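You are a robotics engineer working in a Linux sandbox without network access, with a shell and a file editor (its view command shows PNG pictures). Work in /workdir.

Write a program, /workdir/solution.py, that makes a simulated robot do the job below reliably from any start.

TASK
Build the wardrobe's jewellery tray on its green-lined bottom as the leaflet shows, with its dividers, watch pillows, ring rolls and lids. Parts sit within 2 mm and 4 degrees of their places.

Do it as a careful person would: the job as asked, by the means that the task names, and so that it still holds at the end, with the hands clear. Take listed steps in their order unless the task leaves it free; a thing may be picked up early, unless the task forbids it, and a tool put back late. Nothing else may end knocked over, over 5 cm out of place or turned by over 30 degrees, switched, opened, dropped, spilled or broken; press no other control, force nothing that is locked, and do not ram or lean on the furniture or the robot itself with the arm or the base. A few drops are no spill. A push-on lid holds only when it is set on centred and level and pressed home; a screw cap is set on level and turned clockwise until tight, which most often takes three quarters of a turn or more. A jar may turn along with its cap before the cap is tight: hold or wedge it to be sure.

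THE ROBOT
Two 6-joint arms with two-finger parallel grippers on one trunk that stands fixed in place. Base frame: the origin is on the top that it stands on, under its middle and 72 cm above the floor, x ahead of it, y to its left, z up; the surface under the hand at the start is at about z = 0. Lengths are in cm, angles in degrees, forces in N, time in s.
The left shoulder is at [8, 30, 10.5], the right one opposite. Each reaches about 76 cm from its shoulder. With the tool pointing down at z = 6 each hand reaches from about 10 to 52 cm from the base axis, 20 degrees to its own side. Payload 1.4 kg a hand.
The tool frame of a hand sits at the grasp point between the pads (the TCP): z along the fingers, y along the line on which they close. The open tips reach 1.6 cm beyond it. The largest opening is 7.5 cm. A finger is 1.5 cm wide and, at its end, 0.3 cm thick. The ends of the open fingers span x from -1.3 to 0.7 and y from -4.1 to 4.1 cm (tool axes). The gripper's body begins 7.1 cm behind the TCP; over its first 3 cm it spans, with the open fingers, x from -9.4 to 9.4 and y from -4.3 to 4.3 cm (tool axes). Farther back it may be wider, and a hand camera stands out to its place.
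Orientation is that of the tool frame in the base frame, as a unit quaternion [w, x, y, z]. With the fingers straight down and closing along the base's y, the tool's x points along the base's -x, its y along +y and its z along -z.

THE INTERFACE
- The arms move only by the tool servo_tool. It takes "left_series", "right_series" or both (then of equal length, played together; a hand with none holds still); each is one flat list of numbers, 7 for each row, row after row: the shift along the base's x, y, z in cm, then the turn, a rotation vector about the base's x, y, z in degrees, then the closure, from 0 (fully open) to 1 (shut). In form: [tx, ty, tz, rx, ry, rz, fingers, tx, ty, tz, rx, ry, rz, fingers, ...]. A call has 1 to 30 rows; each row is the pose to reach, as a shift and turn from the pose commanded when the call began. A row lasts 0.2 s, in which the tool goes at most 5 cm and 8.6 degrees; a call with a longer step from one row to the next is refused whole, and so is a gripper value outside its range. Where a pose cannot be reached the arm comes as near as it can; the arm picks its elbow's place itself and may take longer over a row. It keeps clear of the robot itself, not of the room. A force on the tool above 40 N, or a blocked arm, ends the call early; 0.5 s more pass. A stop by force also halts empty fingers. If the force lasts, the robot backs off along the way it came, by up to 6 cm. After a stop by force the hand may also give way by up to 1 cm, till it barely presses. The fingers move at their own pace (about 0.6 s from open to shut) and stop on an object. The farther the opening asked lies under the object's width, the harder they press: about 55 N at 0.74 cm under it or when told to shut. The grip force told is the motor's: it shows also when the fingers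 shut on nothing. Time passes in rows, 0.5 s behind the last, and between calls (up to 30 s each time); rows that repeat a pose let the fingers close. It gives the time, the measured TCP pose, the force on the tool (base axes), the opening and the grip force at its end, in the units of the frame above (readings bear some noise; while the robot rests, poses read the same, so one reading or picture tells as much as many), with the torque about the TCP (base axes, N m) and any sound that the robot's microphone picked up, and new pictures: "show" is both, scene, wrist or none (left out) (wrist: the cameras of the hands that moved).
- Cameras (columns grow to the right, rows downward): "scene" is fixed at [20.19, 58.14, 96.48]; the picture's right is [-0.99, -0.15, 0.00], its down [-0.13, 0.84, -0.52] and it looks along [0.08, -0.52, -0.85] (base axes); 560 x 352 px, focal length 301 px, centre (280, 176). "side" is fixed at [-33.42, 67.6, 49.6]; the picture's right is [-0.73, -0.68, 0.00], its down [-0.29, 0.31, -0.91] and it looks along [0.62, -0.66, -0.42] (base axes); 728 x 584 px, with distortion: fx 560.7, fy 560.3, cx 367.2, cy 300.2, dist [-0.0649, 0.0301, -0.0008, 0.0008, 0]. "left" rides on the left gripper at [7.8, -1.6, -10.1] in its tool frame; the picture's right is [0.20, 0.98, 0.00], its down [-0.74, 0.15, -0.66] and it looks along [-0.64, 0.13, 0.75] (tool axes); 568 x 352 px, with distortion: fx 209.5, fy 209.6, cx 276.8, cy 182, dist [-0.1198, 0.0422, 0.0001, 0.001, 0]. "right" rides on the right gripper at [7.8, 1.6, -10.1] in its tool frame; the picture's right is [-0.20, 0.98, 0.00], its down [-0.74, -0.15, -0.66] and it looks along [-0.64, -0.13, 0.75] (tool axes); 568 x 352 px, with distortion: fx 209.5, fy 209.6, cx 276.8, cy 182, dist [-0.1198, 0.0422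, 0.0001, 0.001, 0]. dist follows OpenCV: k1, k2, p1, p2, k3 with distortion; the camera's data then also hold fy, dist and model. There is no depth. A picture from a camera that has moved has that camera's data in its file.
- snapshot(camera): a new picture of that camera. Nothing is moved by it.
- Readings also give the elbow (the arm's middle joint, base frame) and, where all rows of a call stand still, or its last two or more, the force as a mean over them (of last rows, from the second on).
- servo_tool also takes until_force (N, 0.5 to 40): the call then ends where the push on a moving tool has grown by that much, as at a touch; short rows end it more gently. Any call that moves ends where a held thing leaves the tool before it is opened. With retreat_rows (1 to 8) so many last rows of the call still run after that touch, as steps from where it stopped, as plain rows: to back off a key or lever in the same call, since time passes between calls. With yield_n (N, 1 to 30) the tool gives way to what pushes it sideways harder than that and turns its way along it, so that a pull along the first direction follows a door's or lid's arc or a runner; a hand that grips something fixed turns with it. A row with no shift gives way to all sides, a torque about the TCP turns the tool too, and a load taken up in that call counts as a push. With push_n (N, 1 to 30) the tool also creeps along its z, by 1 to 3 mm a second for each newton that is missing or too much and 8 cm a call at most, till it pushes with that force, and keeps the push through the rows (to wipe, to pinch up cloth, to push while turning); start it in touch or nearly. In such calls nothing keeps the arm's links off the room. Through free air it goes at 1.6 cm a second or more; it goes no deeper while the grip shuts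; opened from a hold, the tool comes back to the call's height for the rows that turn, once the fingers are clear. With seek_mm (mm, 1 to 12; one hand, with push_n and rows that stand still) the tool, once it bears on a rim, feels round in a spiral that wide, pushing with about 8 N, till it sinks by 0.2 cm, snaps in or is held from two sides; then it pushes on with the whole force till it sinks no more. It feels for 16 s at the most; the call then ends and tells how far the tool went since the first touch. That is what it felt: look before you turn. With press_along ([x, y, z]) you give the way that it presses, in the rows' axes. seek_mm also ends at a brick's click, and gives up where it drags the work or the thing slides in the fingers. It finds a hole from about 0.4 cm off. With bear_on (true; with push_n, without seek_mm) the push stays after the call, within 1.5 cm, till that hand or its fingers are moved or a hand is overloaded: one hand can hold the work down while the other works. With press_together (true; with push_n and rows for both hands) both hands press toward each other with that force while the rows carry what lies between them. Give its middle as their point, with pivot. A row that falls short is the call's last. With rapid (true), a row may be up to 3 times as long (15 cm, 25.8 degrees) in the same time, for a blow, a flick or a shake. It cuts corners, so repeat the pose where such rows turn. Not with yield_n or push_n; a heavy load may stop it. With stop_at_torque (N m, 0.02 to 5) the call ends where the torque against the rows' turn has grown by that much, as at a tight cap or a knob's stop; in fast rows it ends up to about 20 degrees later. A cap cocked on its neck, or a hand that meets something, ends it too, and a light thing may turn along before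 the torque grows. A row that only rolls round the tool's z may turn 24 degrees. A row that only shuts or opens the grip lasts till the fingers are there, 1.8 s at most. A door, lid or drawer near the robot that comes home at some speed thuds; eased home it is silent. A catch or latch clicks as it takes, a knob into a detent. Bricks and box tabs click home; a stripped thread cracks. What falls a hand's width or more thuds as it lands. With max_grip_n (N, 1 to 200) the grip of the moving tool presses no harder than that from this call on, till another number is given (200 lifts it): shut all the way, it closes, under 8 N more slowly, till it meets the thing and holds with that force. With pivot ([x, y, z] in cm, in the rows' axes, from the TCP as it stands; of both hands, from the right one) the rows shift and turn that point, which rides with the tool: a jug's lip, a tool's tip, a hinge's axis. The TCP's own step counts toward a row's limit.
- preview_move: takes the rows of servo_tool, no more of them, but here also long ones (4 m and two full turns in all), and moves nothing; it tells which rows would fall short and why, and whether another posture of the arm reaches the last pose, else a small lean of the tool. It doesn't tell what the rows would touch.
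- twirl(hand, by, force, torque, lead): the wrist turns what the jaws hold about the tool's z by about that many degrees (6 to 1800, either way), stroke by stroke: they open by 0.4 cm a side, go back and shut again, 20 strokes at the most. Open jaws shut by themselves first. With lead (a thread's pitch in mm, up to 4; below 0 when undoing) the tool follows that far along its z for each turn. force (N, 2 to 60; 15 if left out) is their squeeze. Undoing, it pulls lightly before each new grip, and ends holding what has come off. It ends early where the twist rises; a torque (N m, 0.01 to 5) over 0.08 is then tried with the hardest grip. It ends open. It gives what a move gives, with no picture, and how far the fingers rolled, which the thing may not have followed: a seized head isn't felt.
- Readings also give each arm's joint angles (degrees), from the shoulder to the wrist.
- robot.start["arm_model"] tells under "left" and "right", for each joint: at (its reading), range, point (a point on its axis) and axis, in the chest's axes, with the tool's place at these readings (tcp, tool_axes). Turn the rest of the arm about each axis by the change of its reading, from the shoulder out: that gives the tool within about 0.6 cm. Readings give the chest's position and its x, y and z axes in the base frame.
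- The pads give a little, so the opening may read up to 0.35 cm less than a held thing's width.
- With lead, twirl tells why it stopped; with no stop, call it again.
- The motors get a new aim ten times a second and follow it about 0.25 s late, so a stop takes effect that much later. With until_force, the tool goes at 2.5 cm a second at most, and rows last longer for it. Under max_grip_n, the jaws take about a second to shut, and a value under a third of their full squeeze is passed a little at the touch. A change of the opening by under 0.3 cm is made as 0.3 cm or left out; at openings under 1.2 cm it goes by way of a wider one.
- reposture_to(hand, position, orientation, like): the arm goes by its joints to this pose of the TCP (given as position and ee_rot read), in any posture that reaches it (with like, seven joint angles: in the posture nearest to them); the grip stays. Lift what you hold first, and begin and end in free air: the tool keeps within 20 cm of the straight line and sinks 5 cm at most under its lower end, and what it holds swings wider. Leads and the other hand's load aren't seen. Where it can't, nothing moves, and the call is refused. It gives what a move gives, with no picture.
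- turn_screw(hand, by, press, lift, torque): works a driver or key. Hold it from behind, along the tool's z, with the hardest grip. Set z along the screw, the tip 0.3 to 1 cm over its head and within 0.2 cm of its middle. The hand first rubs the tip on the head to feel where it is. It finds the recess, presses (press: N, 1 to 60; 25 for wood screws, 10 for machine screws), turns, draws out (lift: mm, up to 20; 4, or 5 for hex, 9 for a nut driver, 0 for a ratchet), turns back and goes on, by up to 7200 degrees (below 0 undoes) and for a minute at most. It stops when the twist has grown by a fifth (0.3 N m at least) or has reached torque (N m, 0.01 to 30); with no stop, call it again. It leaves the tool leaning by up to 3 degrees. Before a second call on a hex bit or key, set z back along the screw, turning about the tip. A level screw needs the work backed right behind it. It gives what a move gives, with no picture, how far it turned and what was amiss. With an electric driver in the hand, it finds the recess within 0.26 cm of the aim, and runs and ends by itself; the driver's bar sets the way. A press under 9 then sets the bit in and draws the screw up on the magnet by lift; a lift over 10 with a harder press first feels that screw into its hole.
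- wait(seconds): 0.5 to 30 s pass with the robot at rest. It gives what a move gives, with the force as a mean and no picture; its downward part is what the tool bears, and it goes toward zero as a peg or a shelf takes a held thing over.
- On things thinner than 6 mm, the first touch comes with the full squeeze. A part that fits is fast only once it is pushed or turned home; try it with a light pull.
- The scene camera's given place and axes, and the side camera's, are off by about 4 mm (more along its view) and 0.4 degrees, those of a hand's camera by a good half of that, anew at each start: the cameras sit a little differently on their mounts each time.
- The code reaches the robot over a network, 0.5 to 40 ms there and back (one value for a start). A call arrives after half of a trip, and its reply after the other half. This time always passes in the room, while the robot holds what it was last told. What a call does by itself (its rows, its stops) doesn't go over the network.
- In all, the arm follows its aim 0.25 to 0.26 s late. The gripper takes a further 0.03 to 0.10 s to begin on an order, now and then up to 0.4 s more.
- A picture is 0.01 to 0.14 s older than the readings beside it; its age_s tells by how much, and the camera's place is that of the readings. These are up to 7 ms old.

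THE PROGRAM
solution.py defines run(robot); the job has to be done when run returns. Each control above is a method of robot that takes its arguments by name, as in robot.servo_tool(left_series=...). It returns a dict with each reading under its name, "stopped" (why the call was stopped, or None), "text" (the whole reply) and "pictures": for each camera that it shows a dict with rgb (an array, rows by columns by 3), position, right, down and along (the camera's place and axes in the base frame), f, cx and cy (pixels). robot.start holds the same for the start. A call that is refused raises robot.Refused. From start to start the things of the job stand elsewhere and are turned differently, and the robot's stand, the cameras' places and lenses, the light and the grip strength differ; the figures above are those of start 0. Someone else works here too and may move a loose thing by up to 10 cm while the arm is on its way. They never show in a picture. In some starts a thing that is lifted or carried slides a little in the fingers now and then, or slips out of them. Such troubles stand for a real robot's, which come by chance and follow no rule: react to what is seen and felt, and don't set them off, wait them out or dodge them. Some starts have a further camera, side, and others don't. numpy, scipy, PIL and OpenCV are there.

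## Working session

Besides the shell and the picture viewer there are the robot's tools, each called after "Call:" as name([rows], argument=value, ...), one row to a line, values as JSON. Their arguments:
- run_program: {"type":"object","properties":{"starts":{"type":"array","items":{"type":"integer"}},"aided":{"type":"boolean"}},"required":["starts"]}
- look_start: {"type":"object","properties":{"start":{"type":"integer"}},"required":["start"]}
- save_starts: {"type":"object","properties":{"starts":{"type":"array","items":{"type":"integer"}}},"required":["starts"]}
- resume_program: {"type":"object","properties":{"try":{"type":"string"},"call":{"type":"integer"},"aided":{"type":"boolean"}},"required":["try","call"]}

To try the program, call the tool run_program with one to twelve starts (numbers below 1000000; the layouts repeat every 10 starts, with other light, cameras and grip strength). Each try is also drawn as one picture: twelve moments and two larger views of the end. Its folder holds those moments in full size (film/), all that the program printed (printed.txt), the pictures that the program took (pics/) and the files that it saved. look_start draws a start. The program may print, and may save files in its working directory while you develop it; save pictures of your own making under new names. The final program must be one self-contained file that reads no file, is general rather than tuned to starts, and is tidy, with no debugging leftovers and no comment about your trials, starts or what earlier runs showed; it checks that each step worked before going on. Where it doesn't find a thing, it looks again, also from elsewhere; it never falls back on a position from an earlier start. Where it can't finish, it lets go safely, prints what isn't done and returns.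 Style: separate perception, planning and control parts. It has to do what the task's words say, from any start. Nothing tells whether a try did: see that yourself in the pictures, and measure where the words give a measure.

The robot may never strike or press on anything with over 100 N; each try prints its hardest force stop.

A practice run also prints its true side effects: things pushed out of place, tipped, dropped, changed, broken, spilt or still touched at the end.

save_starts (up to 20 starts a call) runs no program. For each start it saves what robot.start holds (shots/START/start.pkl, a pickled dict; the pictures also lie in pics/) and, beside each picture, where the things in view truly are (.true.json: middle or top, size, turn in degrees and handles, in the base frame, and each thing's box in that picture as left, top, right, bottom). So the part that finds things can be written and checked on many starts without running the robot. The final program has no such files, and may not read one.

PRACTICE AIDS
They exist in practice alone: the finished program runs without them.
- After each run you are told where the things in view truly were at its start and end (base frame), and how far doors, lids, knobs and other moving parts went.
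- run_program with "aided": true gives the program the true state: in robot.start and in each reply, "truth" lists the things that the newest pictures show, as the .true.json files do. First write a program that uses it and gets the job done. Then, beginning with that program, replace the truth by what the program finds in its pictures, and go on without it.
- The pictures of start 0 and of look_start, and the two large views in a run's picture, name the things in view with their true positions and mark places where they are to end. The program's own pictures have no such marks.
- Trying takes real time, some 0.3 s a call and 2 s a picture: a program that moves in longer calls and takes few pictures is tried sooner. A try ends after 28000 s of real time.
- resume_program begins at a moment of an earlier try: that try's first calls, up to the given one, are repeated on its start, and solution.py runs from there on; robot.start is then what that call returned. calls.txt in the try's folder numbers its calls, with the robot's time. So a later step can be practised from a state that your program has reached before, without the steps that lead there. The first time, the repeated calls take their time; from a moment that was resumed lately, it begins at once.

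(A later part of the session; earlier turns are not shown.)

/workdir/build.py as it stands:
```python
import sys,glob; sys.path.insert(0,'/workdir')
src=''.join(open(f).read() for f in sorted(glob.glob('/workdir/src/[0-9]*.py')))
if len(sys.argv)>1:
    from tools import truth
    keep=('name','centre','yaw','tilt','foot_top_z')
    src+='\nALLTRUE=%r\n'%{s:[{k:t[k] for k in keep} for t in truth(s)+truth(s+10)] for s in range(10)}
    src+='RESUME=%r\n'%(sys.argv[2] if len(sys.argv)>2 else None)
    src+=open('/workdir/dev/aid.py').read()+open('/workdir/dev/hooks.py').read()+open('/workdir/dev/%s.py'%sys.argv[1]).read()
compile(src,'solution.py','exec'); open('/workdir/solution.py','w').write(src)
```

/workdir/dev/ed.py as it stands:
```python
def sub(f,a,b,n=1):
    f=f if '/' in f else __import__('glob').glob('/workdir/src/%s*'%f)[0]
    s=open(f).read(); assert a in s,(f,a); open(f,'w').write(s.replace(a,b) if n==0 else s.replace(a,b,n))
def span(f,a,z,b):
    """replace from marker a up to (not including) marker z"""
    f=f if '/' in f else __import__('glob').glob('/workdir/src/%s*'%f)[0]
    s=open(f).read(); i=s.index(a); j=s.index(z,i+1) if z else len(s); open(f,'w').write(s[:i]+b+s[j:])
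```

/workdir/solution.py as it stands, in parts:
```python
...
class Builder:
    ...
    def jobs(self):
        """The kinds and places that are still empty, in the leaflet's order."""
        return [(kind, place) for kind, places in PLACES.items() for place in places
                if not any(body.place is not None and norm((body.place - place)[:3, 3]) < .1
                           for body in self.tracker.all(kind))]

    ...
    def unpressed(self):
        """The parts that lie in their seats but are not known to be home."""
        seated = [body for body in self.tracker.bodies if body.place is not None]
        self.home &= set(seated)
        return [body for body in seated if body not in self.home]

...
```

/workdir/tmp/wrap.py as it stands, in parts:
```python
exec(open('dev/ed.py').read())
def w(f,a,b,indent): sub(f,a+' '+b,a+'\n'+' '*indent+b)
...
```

```bash
cd /workdir; cat dev/chk.py; head -c 900 tmp/e037.txt; ls runs/052_start180; cat dev/last.py
```

```text
# chk.py FILE : seat errors from end positions typed as "start: B x y z yaw; W x y z yaw; ..."
import sys,numpy as np
from scipy.optimize import least_squares
P={'LW':(0,8.9,3.5,0),'SW':(12.4,0,3.5,90),'LD':(0,2.9,3.0,0),'SD':(4.2,0,3.0,90),'R':(0,1.28,2.8,0),'P':(8.2,0,3.1,0),'L':(0,5.75,5.5,0),'B':(0,0,1.2,0)}
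for line in open(sys.argv[1]):
    if ':' not in line: continue
    name,rest=line.split(':'); items=[(w[0],np.array(w[1:],float)) for w in (s.split() for s in rest.split(';')) if w]
    B=next(v for k,v in items if k=='B')
    def err(f,k,v):
        a=np.radians(f[2]); p=np.array([[np.cos(a),np.sin(a)],[-np.sin(a),np.cos(a)]])@(v[:2]-f[:2])
        return min((p-s*np.array(P[k][:2]) for s in (1,-1)),key=np.linalg.norm)
    # the tray's frame is rounded too: refine it within its rounding from the boards
    f0=B[[0,1,3]]; f=least_squares(lambda f:np.concatenate([err(f,k,v) for k,v in items if k in('B','LW','SW','LD','SD')]),f0,bounds=(f0-(.05,.05,.5),f0+(.05,.05,.5))).x
    rows=[(np.hypot(np.linalg.norm(err(f,k,v)),v[2]-P[k][2]),abs((v[3]-f[2]-P[k][3]+90)%180-90),k) for k,v in items if k!='B']
    print(name,len(rows),'parts; worst',' '.join('%s %.2f'%(k,d) for d,_,k in sorted(rows)[::-1][:3]),'; worst turn %.1f'%max(r[1] for r in rows))
140: B 24.8 -1.6 1.2 -160; LW 21.7 6.8 3.5 -160; SW 13.2 -5.9 3.5 -69; LD 25.8 -4.3 3 -160; SD 28.8 -.1 3 110; R 25.2 -2.8 2.8 20; L 26.8 -7 5.5 -159; LW 28 -9.9 3.5 20; SW 36.4 2.8 3.5 110; LD 23.8 1.2 3 -160; SD 20.9 -3 3 111; P 32.6 1.3 3.1 20; R 24.4 -.4 2.8 20; L 22.7 3.8 5.5 -160
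141: B 32.5 -9 1.2 -176; LW 33.1 -17.9 3.5 4; SW 20.1 -9.9 3.5 -86; LD 32.3 -6.1 3 4; SD 28.3 -9.3 3 94; P 40.7 -8.6 3.1 4; R 32.6 -10.3 2.8 5; L 32.9 -14.8 5.5 5; LW 31.9 -.1 3.5 -176; SW 44.9 -8.2 3.5 94; LD 32.7 -11.9 3 4; SD 36.7 -8.7 3 94; P 24.4 -9.6 3.1 -176; R 32.4 -7.7 2.8 4; L 32 -3.2 5.5 -176
142: B 31.7 13.2 1.2 -93; LW 40.6 12.7 3.5 87; SW 32.4 25.6 3.5 177; LD 28.8 13.4 3 87; SD 32 17.4 3 177; P 31.3 5.1 3.1 87; R 30.5 13.2 2.8 -93; L 37.5 12.9 5.5 -93; LW 22.8 13.8 3.5 -93; SW 31 .9 3.5 -3; LD 34.6 13.1 3 87; SD 31.5 9.1 3 -3; P 32.2 21.5 3.1 86; R 33 13.3 2.8 -93; L 25.9 13.5 5.5 87
143: B calls.txt
film
film.png
pics
printed.txt
solution.py
# last.py RUN x y yaw [n]: the last hand pictures that show the tray, with a top view at the cushions' height and their seats drawn in
import sys,glob,json,numpy as np,cv2
d='/workdir/runs/'+sys.argv[1]; x0,y0,yaw=map(float,sys.argv[2:5]); n=int(sys.argv[5]) if len(sys.argv)>5 else 4
fs=[f for f in sorted(glob.glob(d+'/pics/*.png')) if 'left' in f[-10:] or 'right' in f[-10:]]
pick=[fs[int(i)] for i in sys.argv[6:]] or fs[-n:]
ims=[]
for f in pick:
    im=cv2.resize(cv2.imread(f),None,fx=1.6,fy=1.6,interpolation=cv2.INTER_CUBIC); cv2.putText(im,f.split('/')[-1],(5,20),0,.7,(0,255,255),2); ims.append(im)
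while len(ims)%2: ims.append(ims[0]*0)
cv2.imwrite('/workdir/tmp/a.png',np.vstack([np.hstack(ims[i:i+2]) for i in range(0,len(ims),2)]))
```

View /workdir/runs/052_start189/film.png

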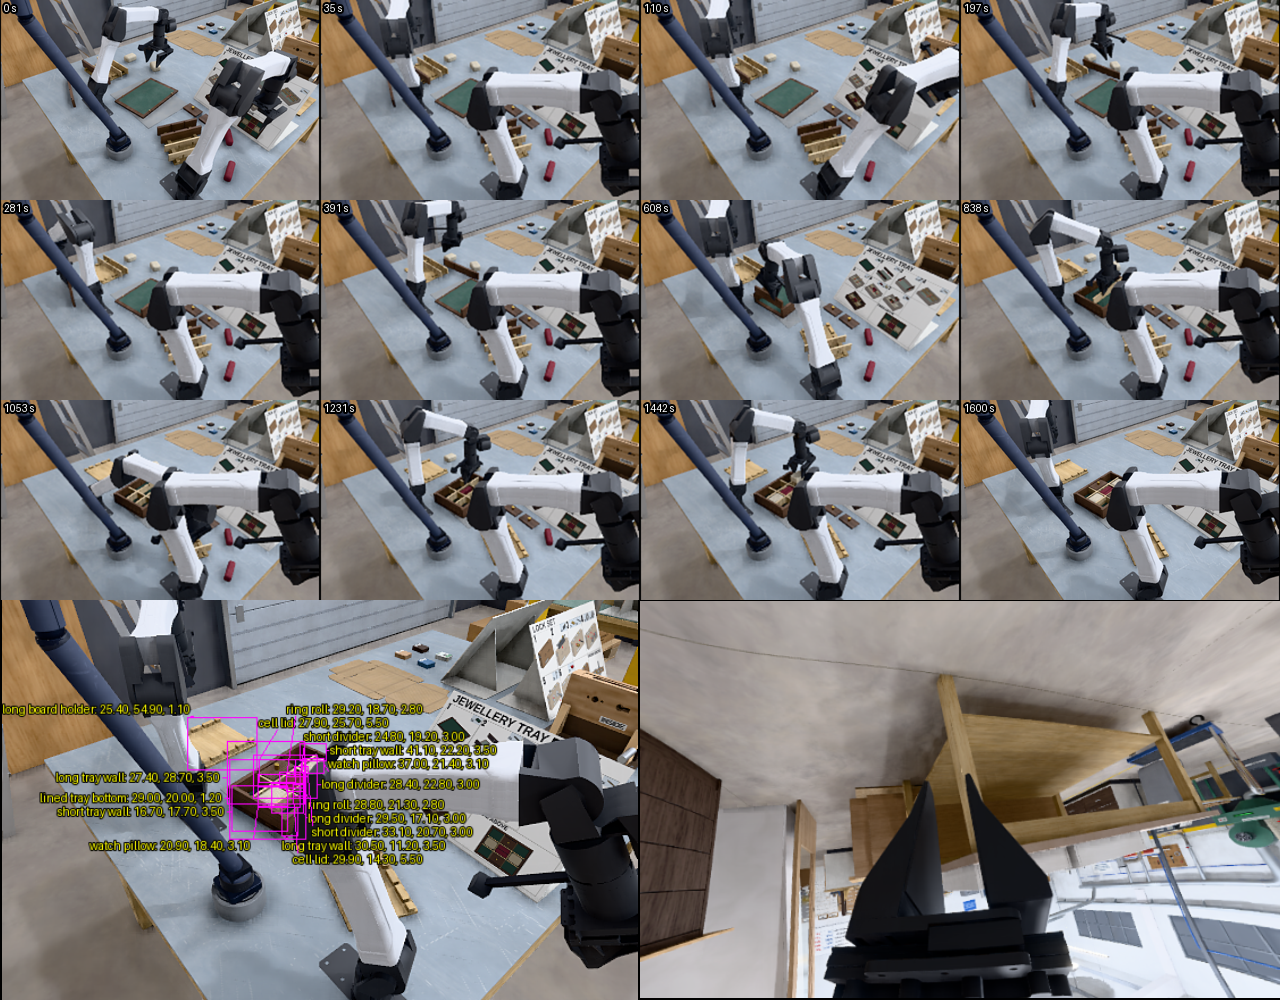

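```bash
cd /workdir; cat > tmp/e052.txt <<'E'
180: B 24.8 -1.6 1.2 -160; LW 21.7 6.8 3.5 -160; SW 13.1 -5.8 3.5 -70; LD 25.8 -4.2 3 -160; SD 20.8 -3.0 3 110; P 17.0 -4.3 3.1 20; R 25.3 -2.7 2.8 20; L 26.7 -7.0 5.5 -159; LW 27.9 -9.9 3.5 20; SW 36.4 2.8 3.5 110; LD 23.8 1.2 3 -160; SD 28.7 -0.1 3 110; P 32.5 1.4 3.1 20; R 24.3 -0.3 2.8 20; L 22.8 3.9 5.5 -160
181: B 32.5 -9.0 1.2 -176; LW 33.1 -17.9 3.5 4; SW 20.1 -9.8 3.5 -86; LD 32.3 -6.1 3 4; SD 28.3 -9.3 3 94; P 40.6 -8.4 3.1 4; R 32.3 -7.7 2.8 4; L 32.9 -14.8 5.5 4; LW 31.9 -0.2 3.5 -176; SW 44.9 -8.2 3.5 94; LD 32.7 -11.9 3 4; SD 36.7 -8.7 3 94; P 24.4 -9.4 3.1 -176; R 32.6 -10.3 2.8 4; L 32.1 -3.2 5.5 -176
182: B 31.7 13.2 1.2 -93; LW 40.6 12.7 3.5 87; SW 32.5 25.6 3.5 177; LD 28.8 13.4 3 87; SD 32.0 17.4 3 177; P 31.2 5.0 3.1 86; R 30.4 13.3 2.8 -93; L 37.5 12.8 5.5 -93; LW 22.7 13.7 3.5 -93; SW 31.0 0.8 3.5 -3; LD 34.6 13.0 3 87; SD 31.5 9.0 3 -3; P 32.1 21.3 3.1 87; R 33.0 13.2 2.8 -93; L 25.8 13.5 5.5 87
183: B 28.9 -22.8 1.2 -91; LW 20.0 -22.7 3.5 -91; SW 29.0 -10.4 3.5 179; LD 31.8 -22.9 3 -91; SD 28.8 -27.0 3 -1; P 28.8 -31.0 3.1 -90; R 30.2 -22.8 2.8 89; L 23.1 -22.8 5.5 89; LW 37.8 -22.9 3.5 89; SW 28.7 -35.2 3.5 -1; LD 26.0 -22.8 3 -91; SD 28.9 -18.6 3 -1; P 28.9 -14.6 3.1 -91; R 27.6 -22.7 2.8 89; L 34.7 -22.9 5.5 -91
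184: B 41.1 21.4 1.2 -170; LW 39.6 30.2 3.5 -170; SW 53.3 23.5 3.5 100; LD 40.6 24.3 3 -170; SD 36.9 20.7 3 -80; P 33.0 20.1 3.1 -170; R 40.9 22.6 2.8 -170; L 40.0 27.1 5.5 10; LW 42.6 12.6 3.5 10; SW 28.8 19.3 3.5 -80; LD 41.5 18.6 3 -170; SD 45.2 22.1 3 -80; P 49.0 22.8 3.1 10; R 41.3 20.1 2.8 10; L 42.0 15.6 5.5 10
185: B 32.0 22.5 1.2 -91; LW 41.0 22.3 3.5 89; SW 32.2 34.9 3.5 179; LD 34.9 22.4 3 89; SD 32.0 26.7 3 -1; P 31.9 14.2 3.1 90; R 30.7 22.6 2.8 -91; L 26.2 22.5 5.5 89; LW 23.1 22.6 3.5 -91; SW 31.8 10.1 3.5 -1; LD 29.1 22.5 3 89; SD 31.9 18.3 3 -1; P 32.1 30.6 3.1 -91; R 33.3 22.5 2.8 89; L 37.9 22.4 5.5 89
186: B 33.1 22.5 1.2 -90; LW 42.0 22.5 3.5 90; SW 33.1 34.9 3.5 180; LD 30.2 22.6 3 90; SD 33.1 26.8 3 180; P 33.2 30.8 3.1 90; R 31.8 22.5 2.8 90; L 27.3 22.6 5.5 -90; LW 24.2 22.6 3.5 -90; SW 33.1 10.1 3.5 0; LD 36.0 22.6 3 90; SD 33.1 18.4 3 180; P 33.2 14.3 3.1 -90; R 34.4 22.5 2.8 -90; L 38.9 22.5 5.5 90
187: B 38.3 25.8 1.2 7; LW 37.2 34.7 3.5 -173; SW 26.0 24.3 3.5 -83; LD 37.9 28.7 3 -173; SD 34.1 25.3 3 -83; P 30.2 24.8 3.1 -173; R 38.1 27.1 2.8 7; L 37.6 31.6 5.5 -173; LW 39.3 17.0 3.5 7; SW 50.6 27.2 3.5 97; LD 38.6 22.9 3 -173; SD 42.5 26.3 3 -83; P 46.5 26.8 3.1 6; R 38.4 24.6 2.8 7; L 38.9 20.1 5.5 -173
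188: B 26.5 22.8 1.2 86; LW 35.4 22.1 3.5 86; SW 27.4 35.1 3.5 176; LD 29.4 22.5 3 86; SD 26.2 18.6 3 -4; P 25.9 14.5 3.1 86; R 27.8 22.7 2.8 86; L 32.3 22.4 5.5 86; LW 17.6 23.4 3.5 -94; SW 25.6 10.4 3.5 -4; LD 23.6 23.0 3 86; SD 26.8 26.9 3 176; P 27.0 31.0 3.1 -93; R 25.2 22.8 2.8 86; L 20.7 23.2 5.5 -94
189: B 29.0 20.0 1.2 10; LW 30.5 11.2 3.5 10; SW 41.1 22.2 3.5 100; LD 28.4 22.8 3 -170; SD 24.8 19.2 3 -80; P 37.0 21.4 3.1 12; R 28.8 21.3 2.8 10; L 27.9 25.7 5.5 -170; LW 27.4 28.7 3.5 -170; SW 16.7 17.7 3.5 -80; LD 29.5 17.1 3 -170; SD 33.1 20.7 3 -80; P 20.9 18.4 3.1 10; R 29.2 18.7 2.8 -170; L 29.9 14.3 5.5 10
E
python dev/chk.py tmp/e052.txt; for s in 180 181 186 187 189; do echo == $s; cat runs/052_start$s/printed.txt; done; cmp solution.py runs/052_start189/solution.py && echo same
```

```text
180 14 parts; worst P 0.13 P 0.11 R 0.09 ; worst turn 0.7
181 14 parts; worst P 0.17 R 0.12 P 0.11 ; worst turn 0.2
182 14 parts; worst L 0.18 LW 0.13 P 0.13 ; worst turn 0.6
183 14 parts; worst R 0.10 P 0.08 L 0.08 ; worst turn 0.7
184 14 parts; worst P 0.15 L 0.15 L 0.10 ; worst turn 0.3
185 14 parts; worst L 0.15 LW 0.11 R 0.10 ; worst turn 0.9
186 14 parts; worst P 0.12 P 0.10 L 0.06 ; worst turn 0.1
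187 14 parts; worst L 0.09 P 0.09 R 0.08 ; worst turn 0.7
188 14 parts; worst P 0.12 L 0.09 P 0.08 ; worst turn 1.2
189 14 parts; worst R 0.12 L 0.09 P 0.09 ; worst turn 1.7
== 180
Trouble: the right arm was stopped: stopped in row 7 (right hand): the held thing left the tool; the commanded pose is now the measured one.
Trouble: the ring roll is not where it was.
The tray is built.
== 181
Trouble: the left arm was stopped: stopped in row 6 (left hand): the held thing left the tool; the commanded pose is now the measured one.
Trouble: the fingers missed the watch pillow.
Trouble: the lid is not where it was.
The tray is built.
== 186
Trouble: the long divider has shifted in the fingers.
Trouble: the ring roll is not where it was.
Trouble: a short divider does not sit in its place.
The tray is built.
== 187
Trouble: the ring roll is not where it was.
The tray is built.
== 189
Trouble: the left arm was stopped: stopped in row 7 (left hand): the held thing left the tool; the commanded pose is now the measured one.
Trouble: the long divider is not where it was.
Trouble: a long divider is missing.
The tray is built.
same
```

```bash
cd /workdir; sed -n 2590,2902p solution.py
```

```text
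            if not self.tracker.lost(*KIT):
                break


# ======================================================================================
# Control: the job
# ======================================================================================

MOST_STEPS, MOST_TROUBLES = 120, 25


class Builder:
    """Does, step by step, whatever brings the tray nearer to being done."""

    def __init__(self, robot):
        self.robot, self.tracker = robot, Tracker(robot.start)
        self.planner = Planner(self.tracker)
        self.arms = {side: Arm(robot, self.planner, side) for side in SIDES}
        self.scout = Scout(robot, self.planner, self.arms)
        self.finder = self.scout.finder
        self.focus, self.home = self.tracker.tray, set()
        self.troubles, self.setbacks, self.upset = 0, 0, False

    def jobs(self):
        """The kinds and places that are still empty, in the leaflet's order."""
        return [(kind, place) for kind, places in PLACES.items() for place in places
                if not any(body.place is not None and norm((body.place - place)[:3, 3]) < .1
                           for body in self.tracker.all(kind))]

    def route(self, kind):
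        places = [place for wanted, place in self.jobs() if wanted == kind]
        return Route(self.planner, self.finder.bare_table, kind, places)

    def confirm(self, arm, body, amounts):
        """Makes sure that a part is where it is thought to be. Tells whether it also lies the
        way round that it was thought to."""
        view, upright = arm.view(), is_upright(body.pose)
        if joint_support(self.tracker.refit(view, body, amounts, other_rests(body)), body).poor:
            if not body.parent:
                self.tracker.lose(body)
            raise Trouble(f'the {body.kind} is not where it was')
        if body.kind in BOARDS and body.parent is not self.tracker.tray:
            return not self.finder.turn_right(body, [view])
        return body.kind not in CUSHIONS or is_upright(body.pose) == upright

    def reach_for(self, arm, body, grasp):
        """Brings the open fingers round a part, unless it proves to lie another way round."""
        arm.opening, self.focus = grasp.opening, body
        before = grasp.pose @ shift(z=-5 if body.is_held else -grasp.depth)
        arm.travel_over(body.pose @ before, () if body.is_held else (5, 3.5, 2, 1))
        if not self.confirm(arm, body, (.05, .4) if body.parent else (.4, 1.2)):
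            return False
        for goal, tolerance in ((before, .4), (grasp.pose, .15)):
            for _ in range(3):
                arm.settle_at(body.pose @ goal)
                if not self.confirm(arm, body, (.02, .4)):
                    arm.withdraw(4)
                    return False
                if norm((inv(arm.hand.pose) @ body.pose @ goal)[:2, 3]) < tolerance:
                    break
        return True

    def has_room(self, side, body, grasp):
        """Whether a hand can come down on a part and lift it. Near the robot's own feet only
        the robot can tell."""
        arm, tool = self.arms[side], body.pose @ grasp.pose
        before = tool @ shift(z=-grasp.depth)
        inward = min(((base - tool[:3, 3])[:2] for base in self.tracker.bases), key=norm)
        q, margin = self.planner.reach(side, shift(*.7 * inward / norm(inward)) @ np.array(
            [shift(z=5) @ before, before, tool, shift(z=3.5) @ tool, shift(z=7) @ tool]))
        q = q[margin > 0]
        if not len(q) or self.planner.gaps(side, q, grasp.opening)[:, 3].min() > 2:
            return True
        self.arms[other_side(side)].park()
        arm.travel(np.r_[np.clip(q[0, 0], -75, 75), RAISED[1:]])
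        return arm.would_pass(q, grasp.opening)

    def take(self, side, body, grasp):
        arm = self.arms[side]
        self.arms[other_side(side)].park()
        if self.reach_for(arm, body, grasp):
            arm.close_on(body, grasp)
            arm.take_over(body)
            arm.lift()
            arm.check_hold()

    def take_one_of(self, route, bodies, choices=()):
        """Takes a part by the first choice that works, or in any way, or makes room to take it."""
        for choice in itertools.chain(choices, route.makeshifts(bodies, 2 * self.setbacks)):
            if self.has_room(*choice):
                return self.take(*choice)
        shove = plan_shove(route, self.finder.table, [body for body in bodies if not in_slot(body)])
        if not shove:
            raise Trouble(f'no {route.kind} is within reach')
        return self.shove(*shove)

    def shove(self, side, body, grasp, step):
        """Pushes a part along with the shut fingers; it then has to be found anew."""
        arm = self.arms[side]
        self.arms[other_side(side)].park()
        arm.opening, self.focus = 0, body
        arm.travel_over(body.pose @ grasp.pose, (7, 6, 5, 3.5))
        self.confirm(arm, body, (.4, 1.2))
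        arm.settle_at(body.pose @ grasp.pose)
        arm.ease_to(pose(step) @ arm.aim(), .4, 3, touching=True)
        arm.ease_to(pose(-step / norm(step)) @ arm.hand.pose)
        arm.lift()
        body.value = pose(step) @ body.value
        self.tracker.lose(body)
        self.upset = True

    def stand(self, arm, spot):
        """Sets a held part down on the table, even if it is unclear just how it is held."""
        body = arm.load
        arm.travel_over(spot @ inv(body.value), (5, 3.5, 2.2))
        arm.see_hold(.07)
        arm.settle_at(shift(z=.8) @ spot @ inv(body.value))
        arm.see_hold(.02)
        arm.ease_to(shift(z=-.4) @ spot @ inv(body.value), .3, 4, touching=True)
        arm.let_go(None, arm.grasp.opening - arm.grasp.width)
        feet = apply(inv(spot), spot[:3, 3] * (1, 1, 0) + grid((-2, 2), (-2, 2), (0,)))
        self.tracker.constrain(body, None, feet, Z, 0, .1)
        arm.withdraw(arm.grasp.depth + 1)
        self.confirm(arm, body, (.1, .5))

    def hand_over(self, giver, offer, grasp):
        body, taker = giver.load, self.arms[other_side(giver.side)]
        giver.travel_over(offer @ inv(body.value), ())
        giver.settle_at(giver.aim())
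        giver.check_hold()
        if self.reach_for(taker, body, grasp):
            taker.close_on(body, grasp)
            taker.take_over(body)
            giver.grip(giver.grasp.opening)
            giver.withdraw(5)
            taker.check_hold()

    def put_aside(self, arm):
        """Sets a held part down wherever there is room."""
        spot = self.route(arm.load.kind).any_spot(arm.side, arm.load, arm.hold(), arm.taken_from)
        self.stand(arm, arm.taken_from if spot is None else spot)

    def fit(self, arm, seat):
        body = arm.load
        self.home.discard(body)
        if (BoardFitting if body.kind in BOARDS else BlockFitting)(arm, seat).run():
            self.home.add(body)
            self.inspect(arm, body)
        self.setbacks = 0

    def inspect(self, arm, body):
        """Looks from another side whether a part, and all the others, sit in their places."""
        tracker = self.tracker
        view = self.scout.look(arm.side, (body.middle + tracker.tray.middle) / 2, 7, 12,
                               [tracker.cameras[arm.side].pose[:3, 3]])
        tracker.unsettle(tracker.tray, .05)
        for part, seen in tracker.refit(view, body, (0, .3, .8)).items():
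            if part.parent is tracker.tray and part.kind not in CUSHIONS:
                seat = tracker.seat_of(part)
                if seat is None or seen.expected * (.5 - seen.share) > 4 \
                        or part is body and seen.expected > 15 and seen.poor:
                    tracker.unsettle(part, .3)
                    raise Trouble(f'a {part.kind} does not sit in its place')
                if rise(part.kind, part.value, seat) > .3:
                    self.home.discard(part)

    def press(self, body):
        """Presses a part home, by the arm that is at hand if it can."""
        route = Route(self.planner, None, body.kind, [body.place])
        options = [(grasp.cost + 3 * arm.is_parked(), side, grasp)
                   for side, arm in self.arms.items() for grasp in route.fitting[side][:1]]
        self.home.add(body)
        if options:
            _, side, grasp = min(options, key=lambda option: option[0])
            self.arms[other_side(side)].park()
            self.focus = body
            if not press_home(self.arms[side], body, next(route.fittings(side, [grasp]))[1], grasp):
                self.tracker.lose(body)
                raise Trouble(f'a {body.kind} does not lie in its place')
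            if body.kind not in CUSHIONS:
                self.inspect(self.arms[side], body)

    def advance(self, arm, kind):
        """Brings a held part one step nearer to its place, or sets it down to take it anew."""
        body = arm.load
        self.arms[other_side(arm.side)].park()
        step = body.kind == kind and arm.setbacks < 2 \
            and self.route(kind).next_step(arm.side, body, arm.hold())
        if not step:
            self.setbacks += 1
            self.put_aside(arm)
        elif step.action == STAND:
            self.stand(arm, step.pose)
        elif step.action == PASS:
            self.hand_over(arm, step.pose, step.grasp)
        else:
            self.fit(arm, step.pose)

    def bring_tray_nearer(self):
        """Pulls the tray to where the arms reach its empty places, or first takes a part that
        lies in the way of that."""
        tray, loose = self.tracker.tray, [body for body in self.tracker.resting
                                          if body.kind in PLACES and not body.parent]
        pulls = (plan_pull(self.planner, self.finder.table, jobs, movable)
                 for movable in ([], loose) for jobs in (self.jobs(), self.jobs()[:1]))
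        pull = next(filter(None, pulls), None)
        if not pull:
            raise Trouble('the tray is out of reach')
        if pull.in_way:
            self.finder.reserve(tray.shape, pose(pull.step) @ tray.pose)
            self.take_one_of(self.route(pull.in_way[0].kind), pull.in_way[:1])
        else:
            self.pull_tray(pull.side, pull.wall, pull.grasp, pull.step)

    def pull_tray(self, side, wall, grasp, step):
        arm, tray = self.arms[side], self.tracker.tray
        self.arms[other_side(side)].park()
        self.reach_for(arm, wall, grasp)
        arm.close_on(wall, grasp)
        self.home.discard(wall)
        start, origin, way, drawn = arm.aim(), tray.middle, step / norm(step), 0
        try:
            while drawn < norm(step) + 5 \
                    and (rest := norm(step) - (tray.middle - origin) @ way) > .4:
                before, drawn = arm.hand.pose, drawn + np.clip(rest, 1, 3)
                arm.ease_to(pose(drawn * way) @ start, .3, 3, touching=True)
                tray.value = shift(*(arm.hand.pose - before)[:2, 3]) @ tray.value
                self.confirm(arm, tray, (.3, 1))
        finally:
            arm.relax()
            arm.grip(arm.hand.opening + 1.5)
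        arm.withdraw(4)
        self.confirm(arm, tray, (.1, .5))

    def recover(self):
        """Gets the hands clear and finds out how things lie now."""
        point = self.focus.middle
        for arm in sorted(self.arms.values(), key=lambda arm: arm.load is not None):
            arm.setbacks += 1
            arm.get_clear()
        self.tracker.unsettle(self.tracker.tray, .3)
        self.scout.search(point)
        self.upset = False

    def unpressed(self):
        """The parts that lie in their seats but are not known to be home."""
        seated = [body for body in self.tracker.bodies if body.place is not None]
        self.home &= set(seated)
        return [body for body in seated if body not in self.home]

    def strays(self):
        """The loose parts that lie in or on the tray."""
        tray = self.tracker.tray
        return [body for body in self.tracker.resting if body.kind in PLACES and not body.parent
                and (np.abs(apply(inv(tray.pose), body.middle)) < tray.shape.size / 2)[:2].all()]

    def step(self):
        loaded = [arm for arm in self.arms.values() if arm.load]
        if self.unpressed() and not loaded:
            return self.press(self.unpressed()[0])
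        kind, tray, strays = self.jobs()[0][0], self.tracker.tray, self.strays()
        loose = [body for body in self.tracker.all(kind) if body.place is None]
        if not tray.known or not (loaded or loose):
            self.focus = self.tracker.lost(kind)[0] if tray.known else tray
            raise Trouble(f'a {self.focus.kind} is missing')
        route, whim = self.route(kind), 2 * self.setbacks
        if loaded:
            self.advance(loaded[0], kind)
        elif route.is_open():
            first = [body for body in loose if body in strays]
            self.take_one_of(route, loose, itertools.chain(route.choices(first, whim),
                                                           route.choices(loose, whim)))
        elif strays:
            self.take_one_of(self.route(strays[0].kind), strays[:1])
        else:
            self.bring_tray_nearer()

    def build(self):
        for _ in range(MOST_STEPS):
            try:
                if not self.scout.surveyed:
                    self.scout.survey()
                if self.upset:
                    self.recover()
                self.tracker.note_places()
                if not self.jobs() and not self.unpressed():
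                    return
                self.step()
            except Exception as trouble:
                print(f'Trouble: {trouble}.')
                self.troubles += 1
                self.setbacks += 1
                self.upset = True
                if self.troubles > MOST_TROUBLES:
                    return

    def clear_away(self):
        """Leaves the hands empty and out of the way."""
        for arm in self.arms.values():
            for action in (lambda: self.upset and arm.get_clear(),
                           lambda: arm.load and self.put_aside(arm), arm.park):
                try:
                    action()
                except Exception as trouble:
                    print(f'Trouble: {trouble}.')


def run(robot):
    builder = Builder(robot)
    builder.build()
    builder.clear_away()
    undone = [kind for kind, _ in builder.jobs()]
    print(f'Not in place: {", ".join(undone)}.' if undone else 'The tray is built.')
```

```bash
cd /workdir; python - <<'E'
import ast,re,io,tokenize
src=open('solution.py').read(); t=ast.parse(src)
# unused definitions
names=[n.name for n in ast.walk(t) if isinstance(n,(ast.FunctionDef,ast.ClassDef))]
consts=[x.id for n in t.body if isinstance(n,ast.Assign) for tg in n.targets for x in ast.walk(tg) if isinstance(x,ast.Name)]
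imps=[a.asname or a.name for n in t.body if isinstance(n,(ast.Import,ast.ImportFrom)) for a in n.names]
for n in sorted(set(names+consts+imps)):
    if len(re.findall(r'\b%s\b'%re.escape(n),src))<2 and not n.startswith('__'): print('unused',n)
# attributes set but never read
st={n.attr for n in ast.walk(t) if isinstance(n,ast.Attribute) and isinstance(n.ctx,ast.Store)}
ld={n.attr for n in ast.walk(t) if isinstance(n,ast.Attribute) and isinstance(n.ctx,ast.Load)}
print('attrs never read',st-ld)
# unused locals / args
for f in ast.walk(t):
    if isinstance(f,ast.FunctionDef):
        s={n.id for n in ast.walk(f) if isinstance(n,ast.Name) and isinstance(n.ctx,ast.Store)}|{a.arg for a in f.args.args}
        l={n.id for n in ast.walk(f) if isinstance(n,ast.Name) and isinstance(n.ctx,ast.Load)}
        u=s-l-{'_','self'}
        if u: print(f.name,f.lineno,u)
print('prints:',[ (i+1,l.strip()) for i,l in enumerate(src.split('\n')) if 'print(' in l])
print()
for tok in tokenize.generate_tokens(io.StringIO(src).readline):
    if tok.type==tokenize.COMMENT and '=====' not in tok.string: print(tok.start[0],tok.string)
E
```

```text
attrs never read set()
prints: [(2879, "print(f'Trouble: {trouble}.')"), (2894, "print(f'Trouble: {trouble}.')"), (2902, 'print(f\'Not in place: {", ".join(undone)}.\' if undone else \'The tray is built.\')')]

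33 # Models: poses
119 # Models: the kit
239 # heights in the tray's frame
260 # Each origin is under the thing's middle; x is along its length and grooves face +y.
282 # Points in the grooves, notches and holes that tell which way round a board is, each with the
283 # normal of its face.
301 # The places in the tray's frame, in the leaflet's order.
312 # How far above its place a part first meets the tray.
342 # Models: the arms
413 # Balls that enclose an arm behind its fingers: link, centre in that link's frame, radius.
427 # the room kept free round an arm's base
430 # Cuts through a finger in the tool frame: z, least x, greatest x, thickness.
435 # a posture with the hand high and drawn in
468 # Perception: pictures
471 # Colours as shares of the bare table's: brightness L, warmth R - B and tint R + B - 2 G. Each
472 # row: material; mean and spread of L; for warmth and for tint, value at L = 0, slope and spread.
476 # in the shade
478 # in the shade
480 # in the light
482 # in the shade
485 # mostly the gripper's black
488 # What each material may be taken for, as pine is for cream where the light falls on it.
589 # What a camera may see: placed shapes, and balls (x, y, z, radius) that only hide things.
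695 # blur moves edges to their dark side
700 # Perception: tracking the things, the hands and the cameras in one Kalman filter
732 # for each way round that a board may be
1168 # Perception: finding things anywhere on the table
1174 # How dark the leaflet's print is, from 0 to 9, in rows from its top.
1297 # how a thing may lie
1306 # in a holder or the tray, parts hide all but each other's tops
1364 # A pose, the area that it explains in all views, and the most that it could.
1566 # Planning: clear postures and paths
1569 # degrees kept from the joint limits
1570 # how far the joints stray on a detour
1571 # above all things that may have come to lie on the table unseen
1739 # Planning: how a part gets to its place
1742 # A way to hold a part: the tool's pose in the part's frame, the part's width there, the
1743 # opening on the way in, how far back the tips clear the part, its use and how unwelcome it is.
1745 # the most that can be done with a part so held
1747 # What to do next with a held part: FIT it in a seat, STAND it at a pose on the table, or PASS
1748 # it at a pose in the air to the other hand, which takes it with a grasp.
1751 # Where a board is held to be fitted, and how unwelcome that is. The hand's camera should see the
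1752 # end that goes in first.
1753 # a cost that is only accepted when there is no other way
1757 # how far above its place a cushion is let go
1758 # the distance from its base at which an arm has most ways to take a part
1989 # how far behind a part the fingers are set to shove it
2025 # How to pull the tray by a step: an arm takes a fitted wall with a grasp, once some loose parts
2026 # are out of the way.
2064 # Control: one arm
2067 # the longest step from one row to the next
2070 # Shaking the joints by this much from row to row frees them from their friction.
2268 # Control: leading a held part into its seat
2271 # The boards whose grooves take the ends of a board.
2527 # Control: looking around
2530 # Points on the robot's left whose surroundings, with those on its right, cover the arms' reach.
2595 # Control: the job
```

```bash
cd /workdir; cp solution.py tmp/solution_052.py; cp -r src tmp/src_ctx16; python - <<'E'
exec(open('dev/ed.py').read())
sub('70',"    undone = [kind for kind, _ in builder.jobs()]\n","    undone = [kind for kind, _ in builder.jobs()] + [body.kind for body in builder.unpressed()]\n")
E
python build.py; diff tmp/solution_052.py solution.py; awk 'length>100' solution.py | wc -l; python -c "import solution; print('ok')"
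```

```text
2901c2901
<     undone = [kind for kind, _ in builder.jobs()]
---
>     undone = [kind for kind, _ in builder.jobs()] + [body.kind for body in builder.unpressed()]
0
ok
```

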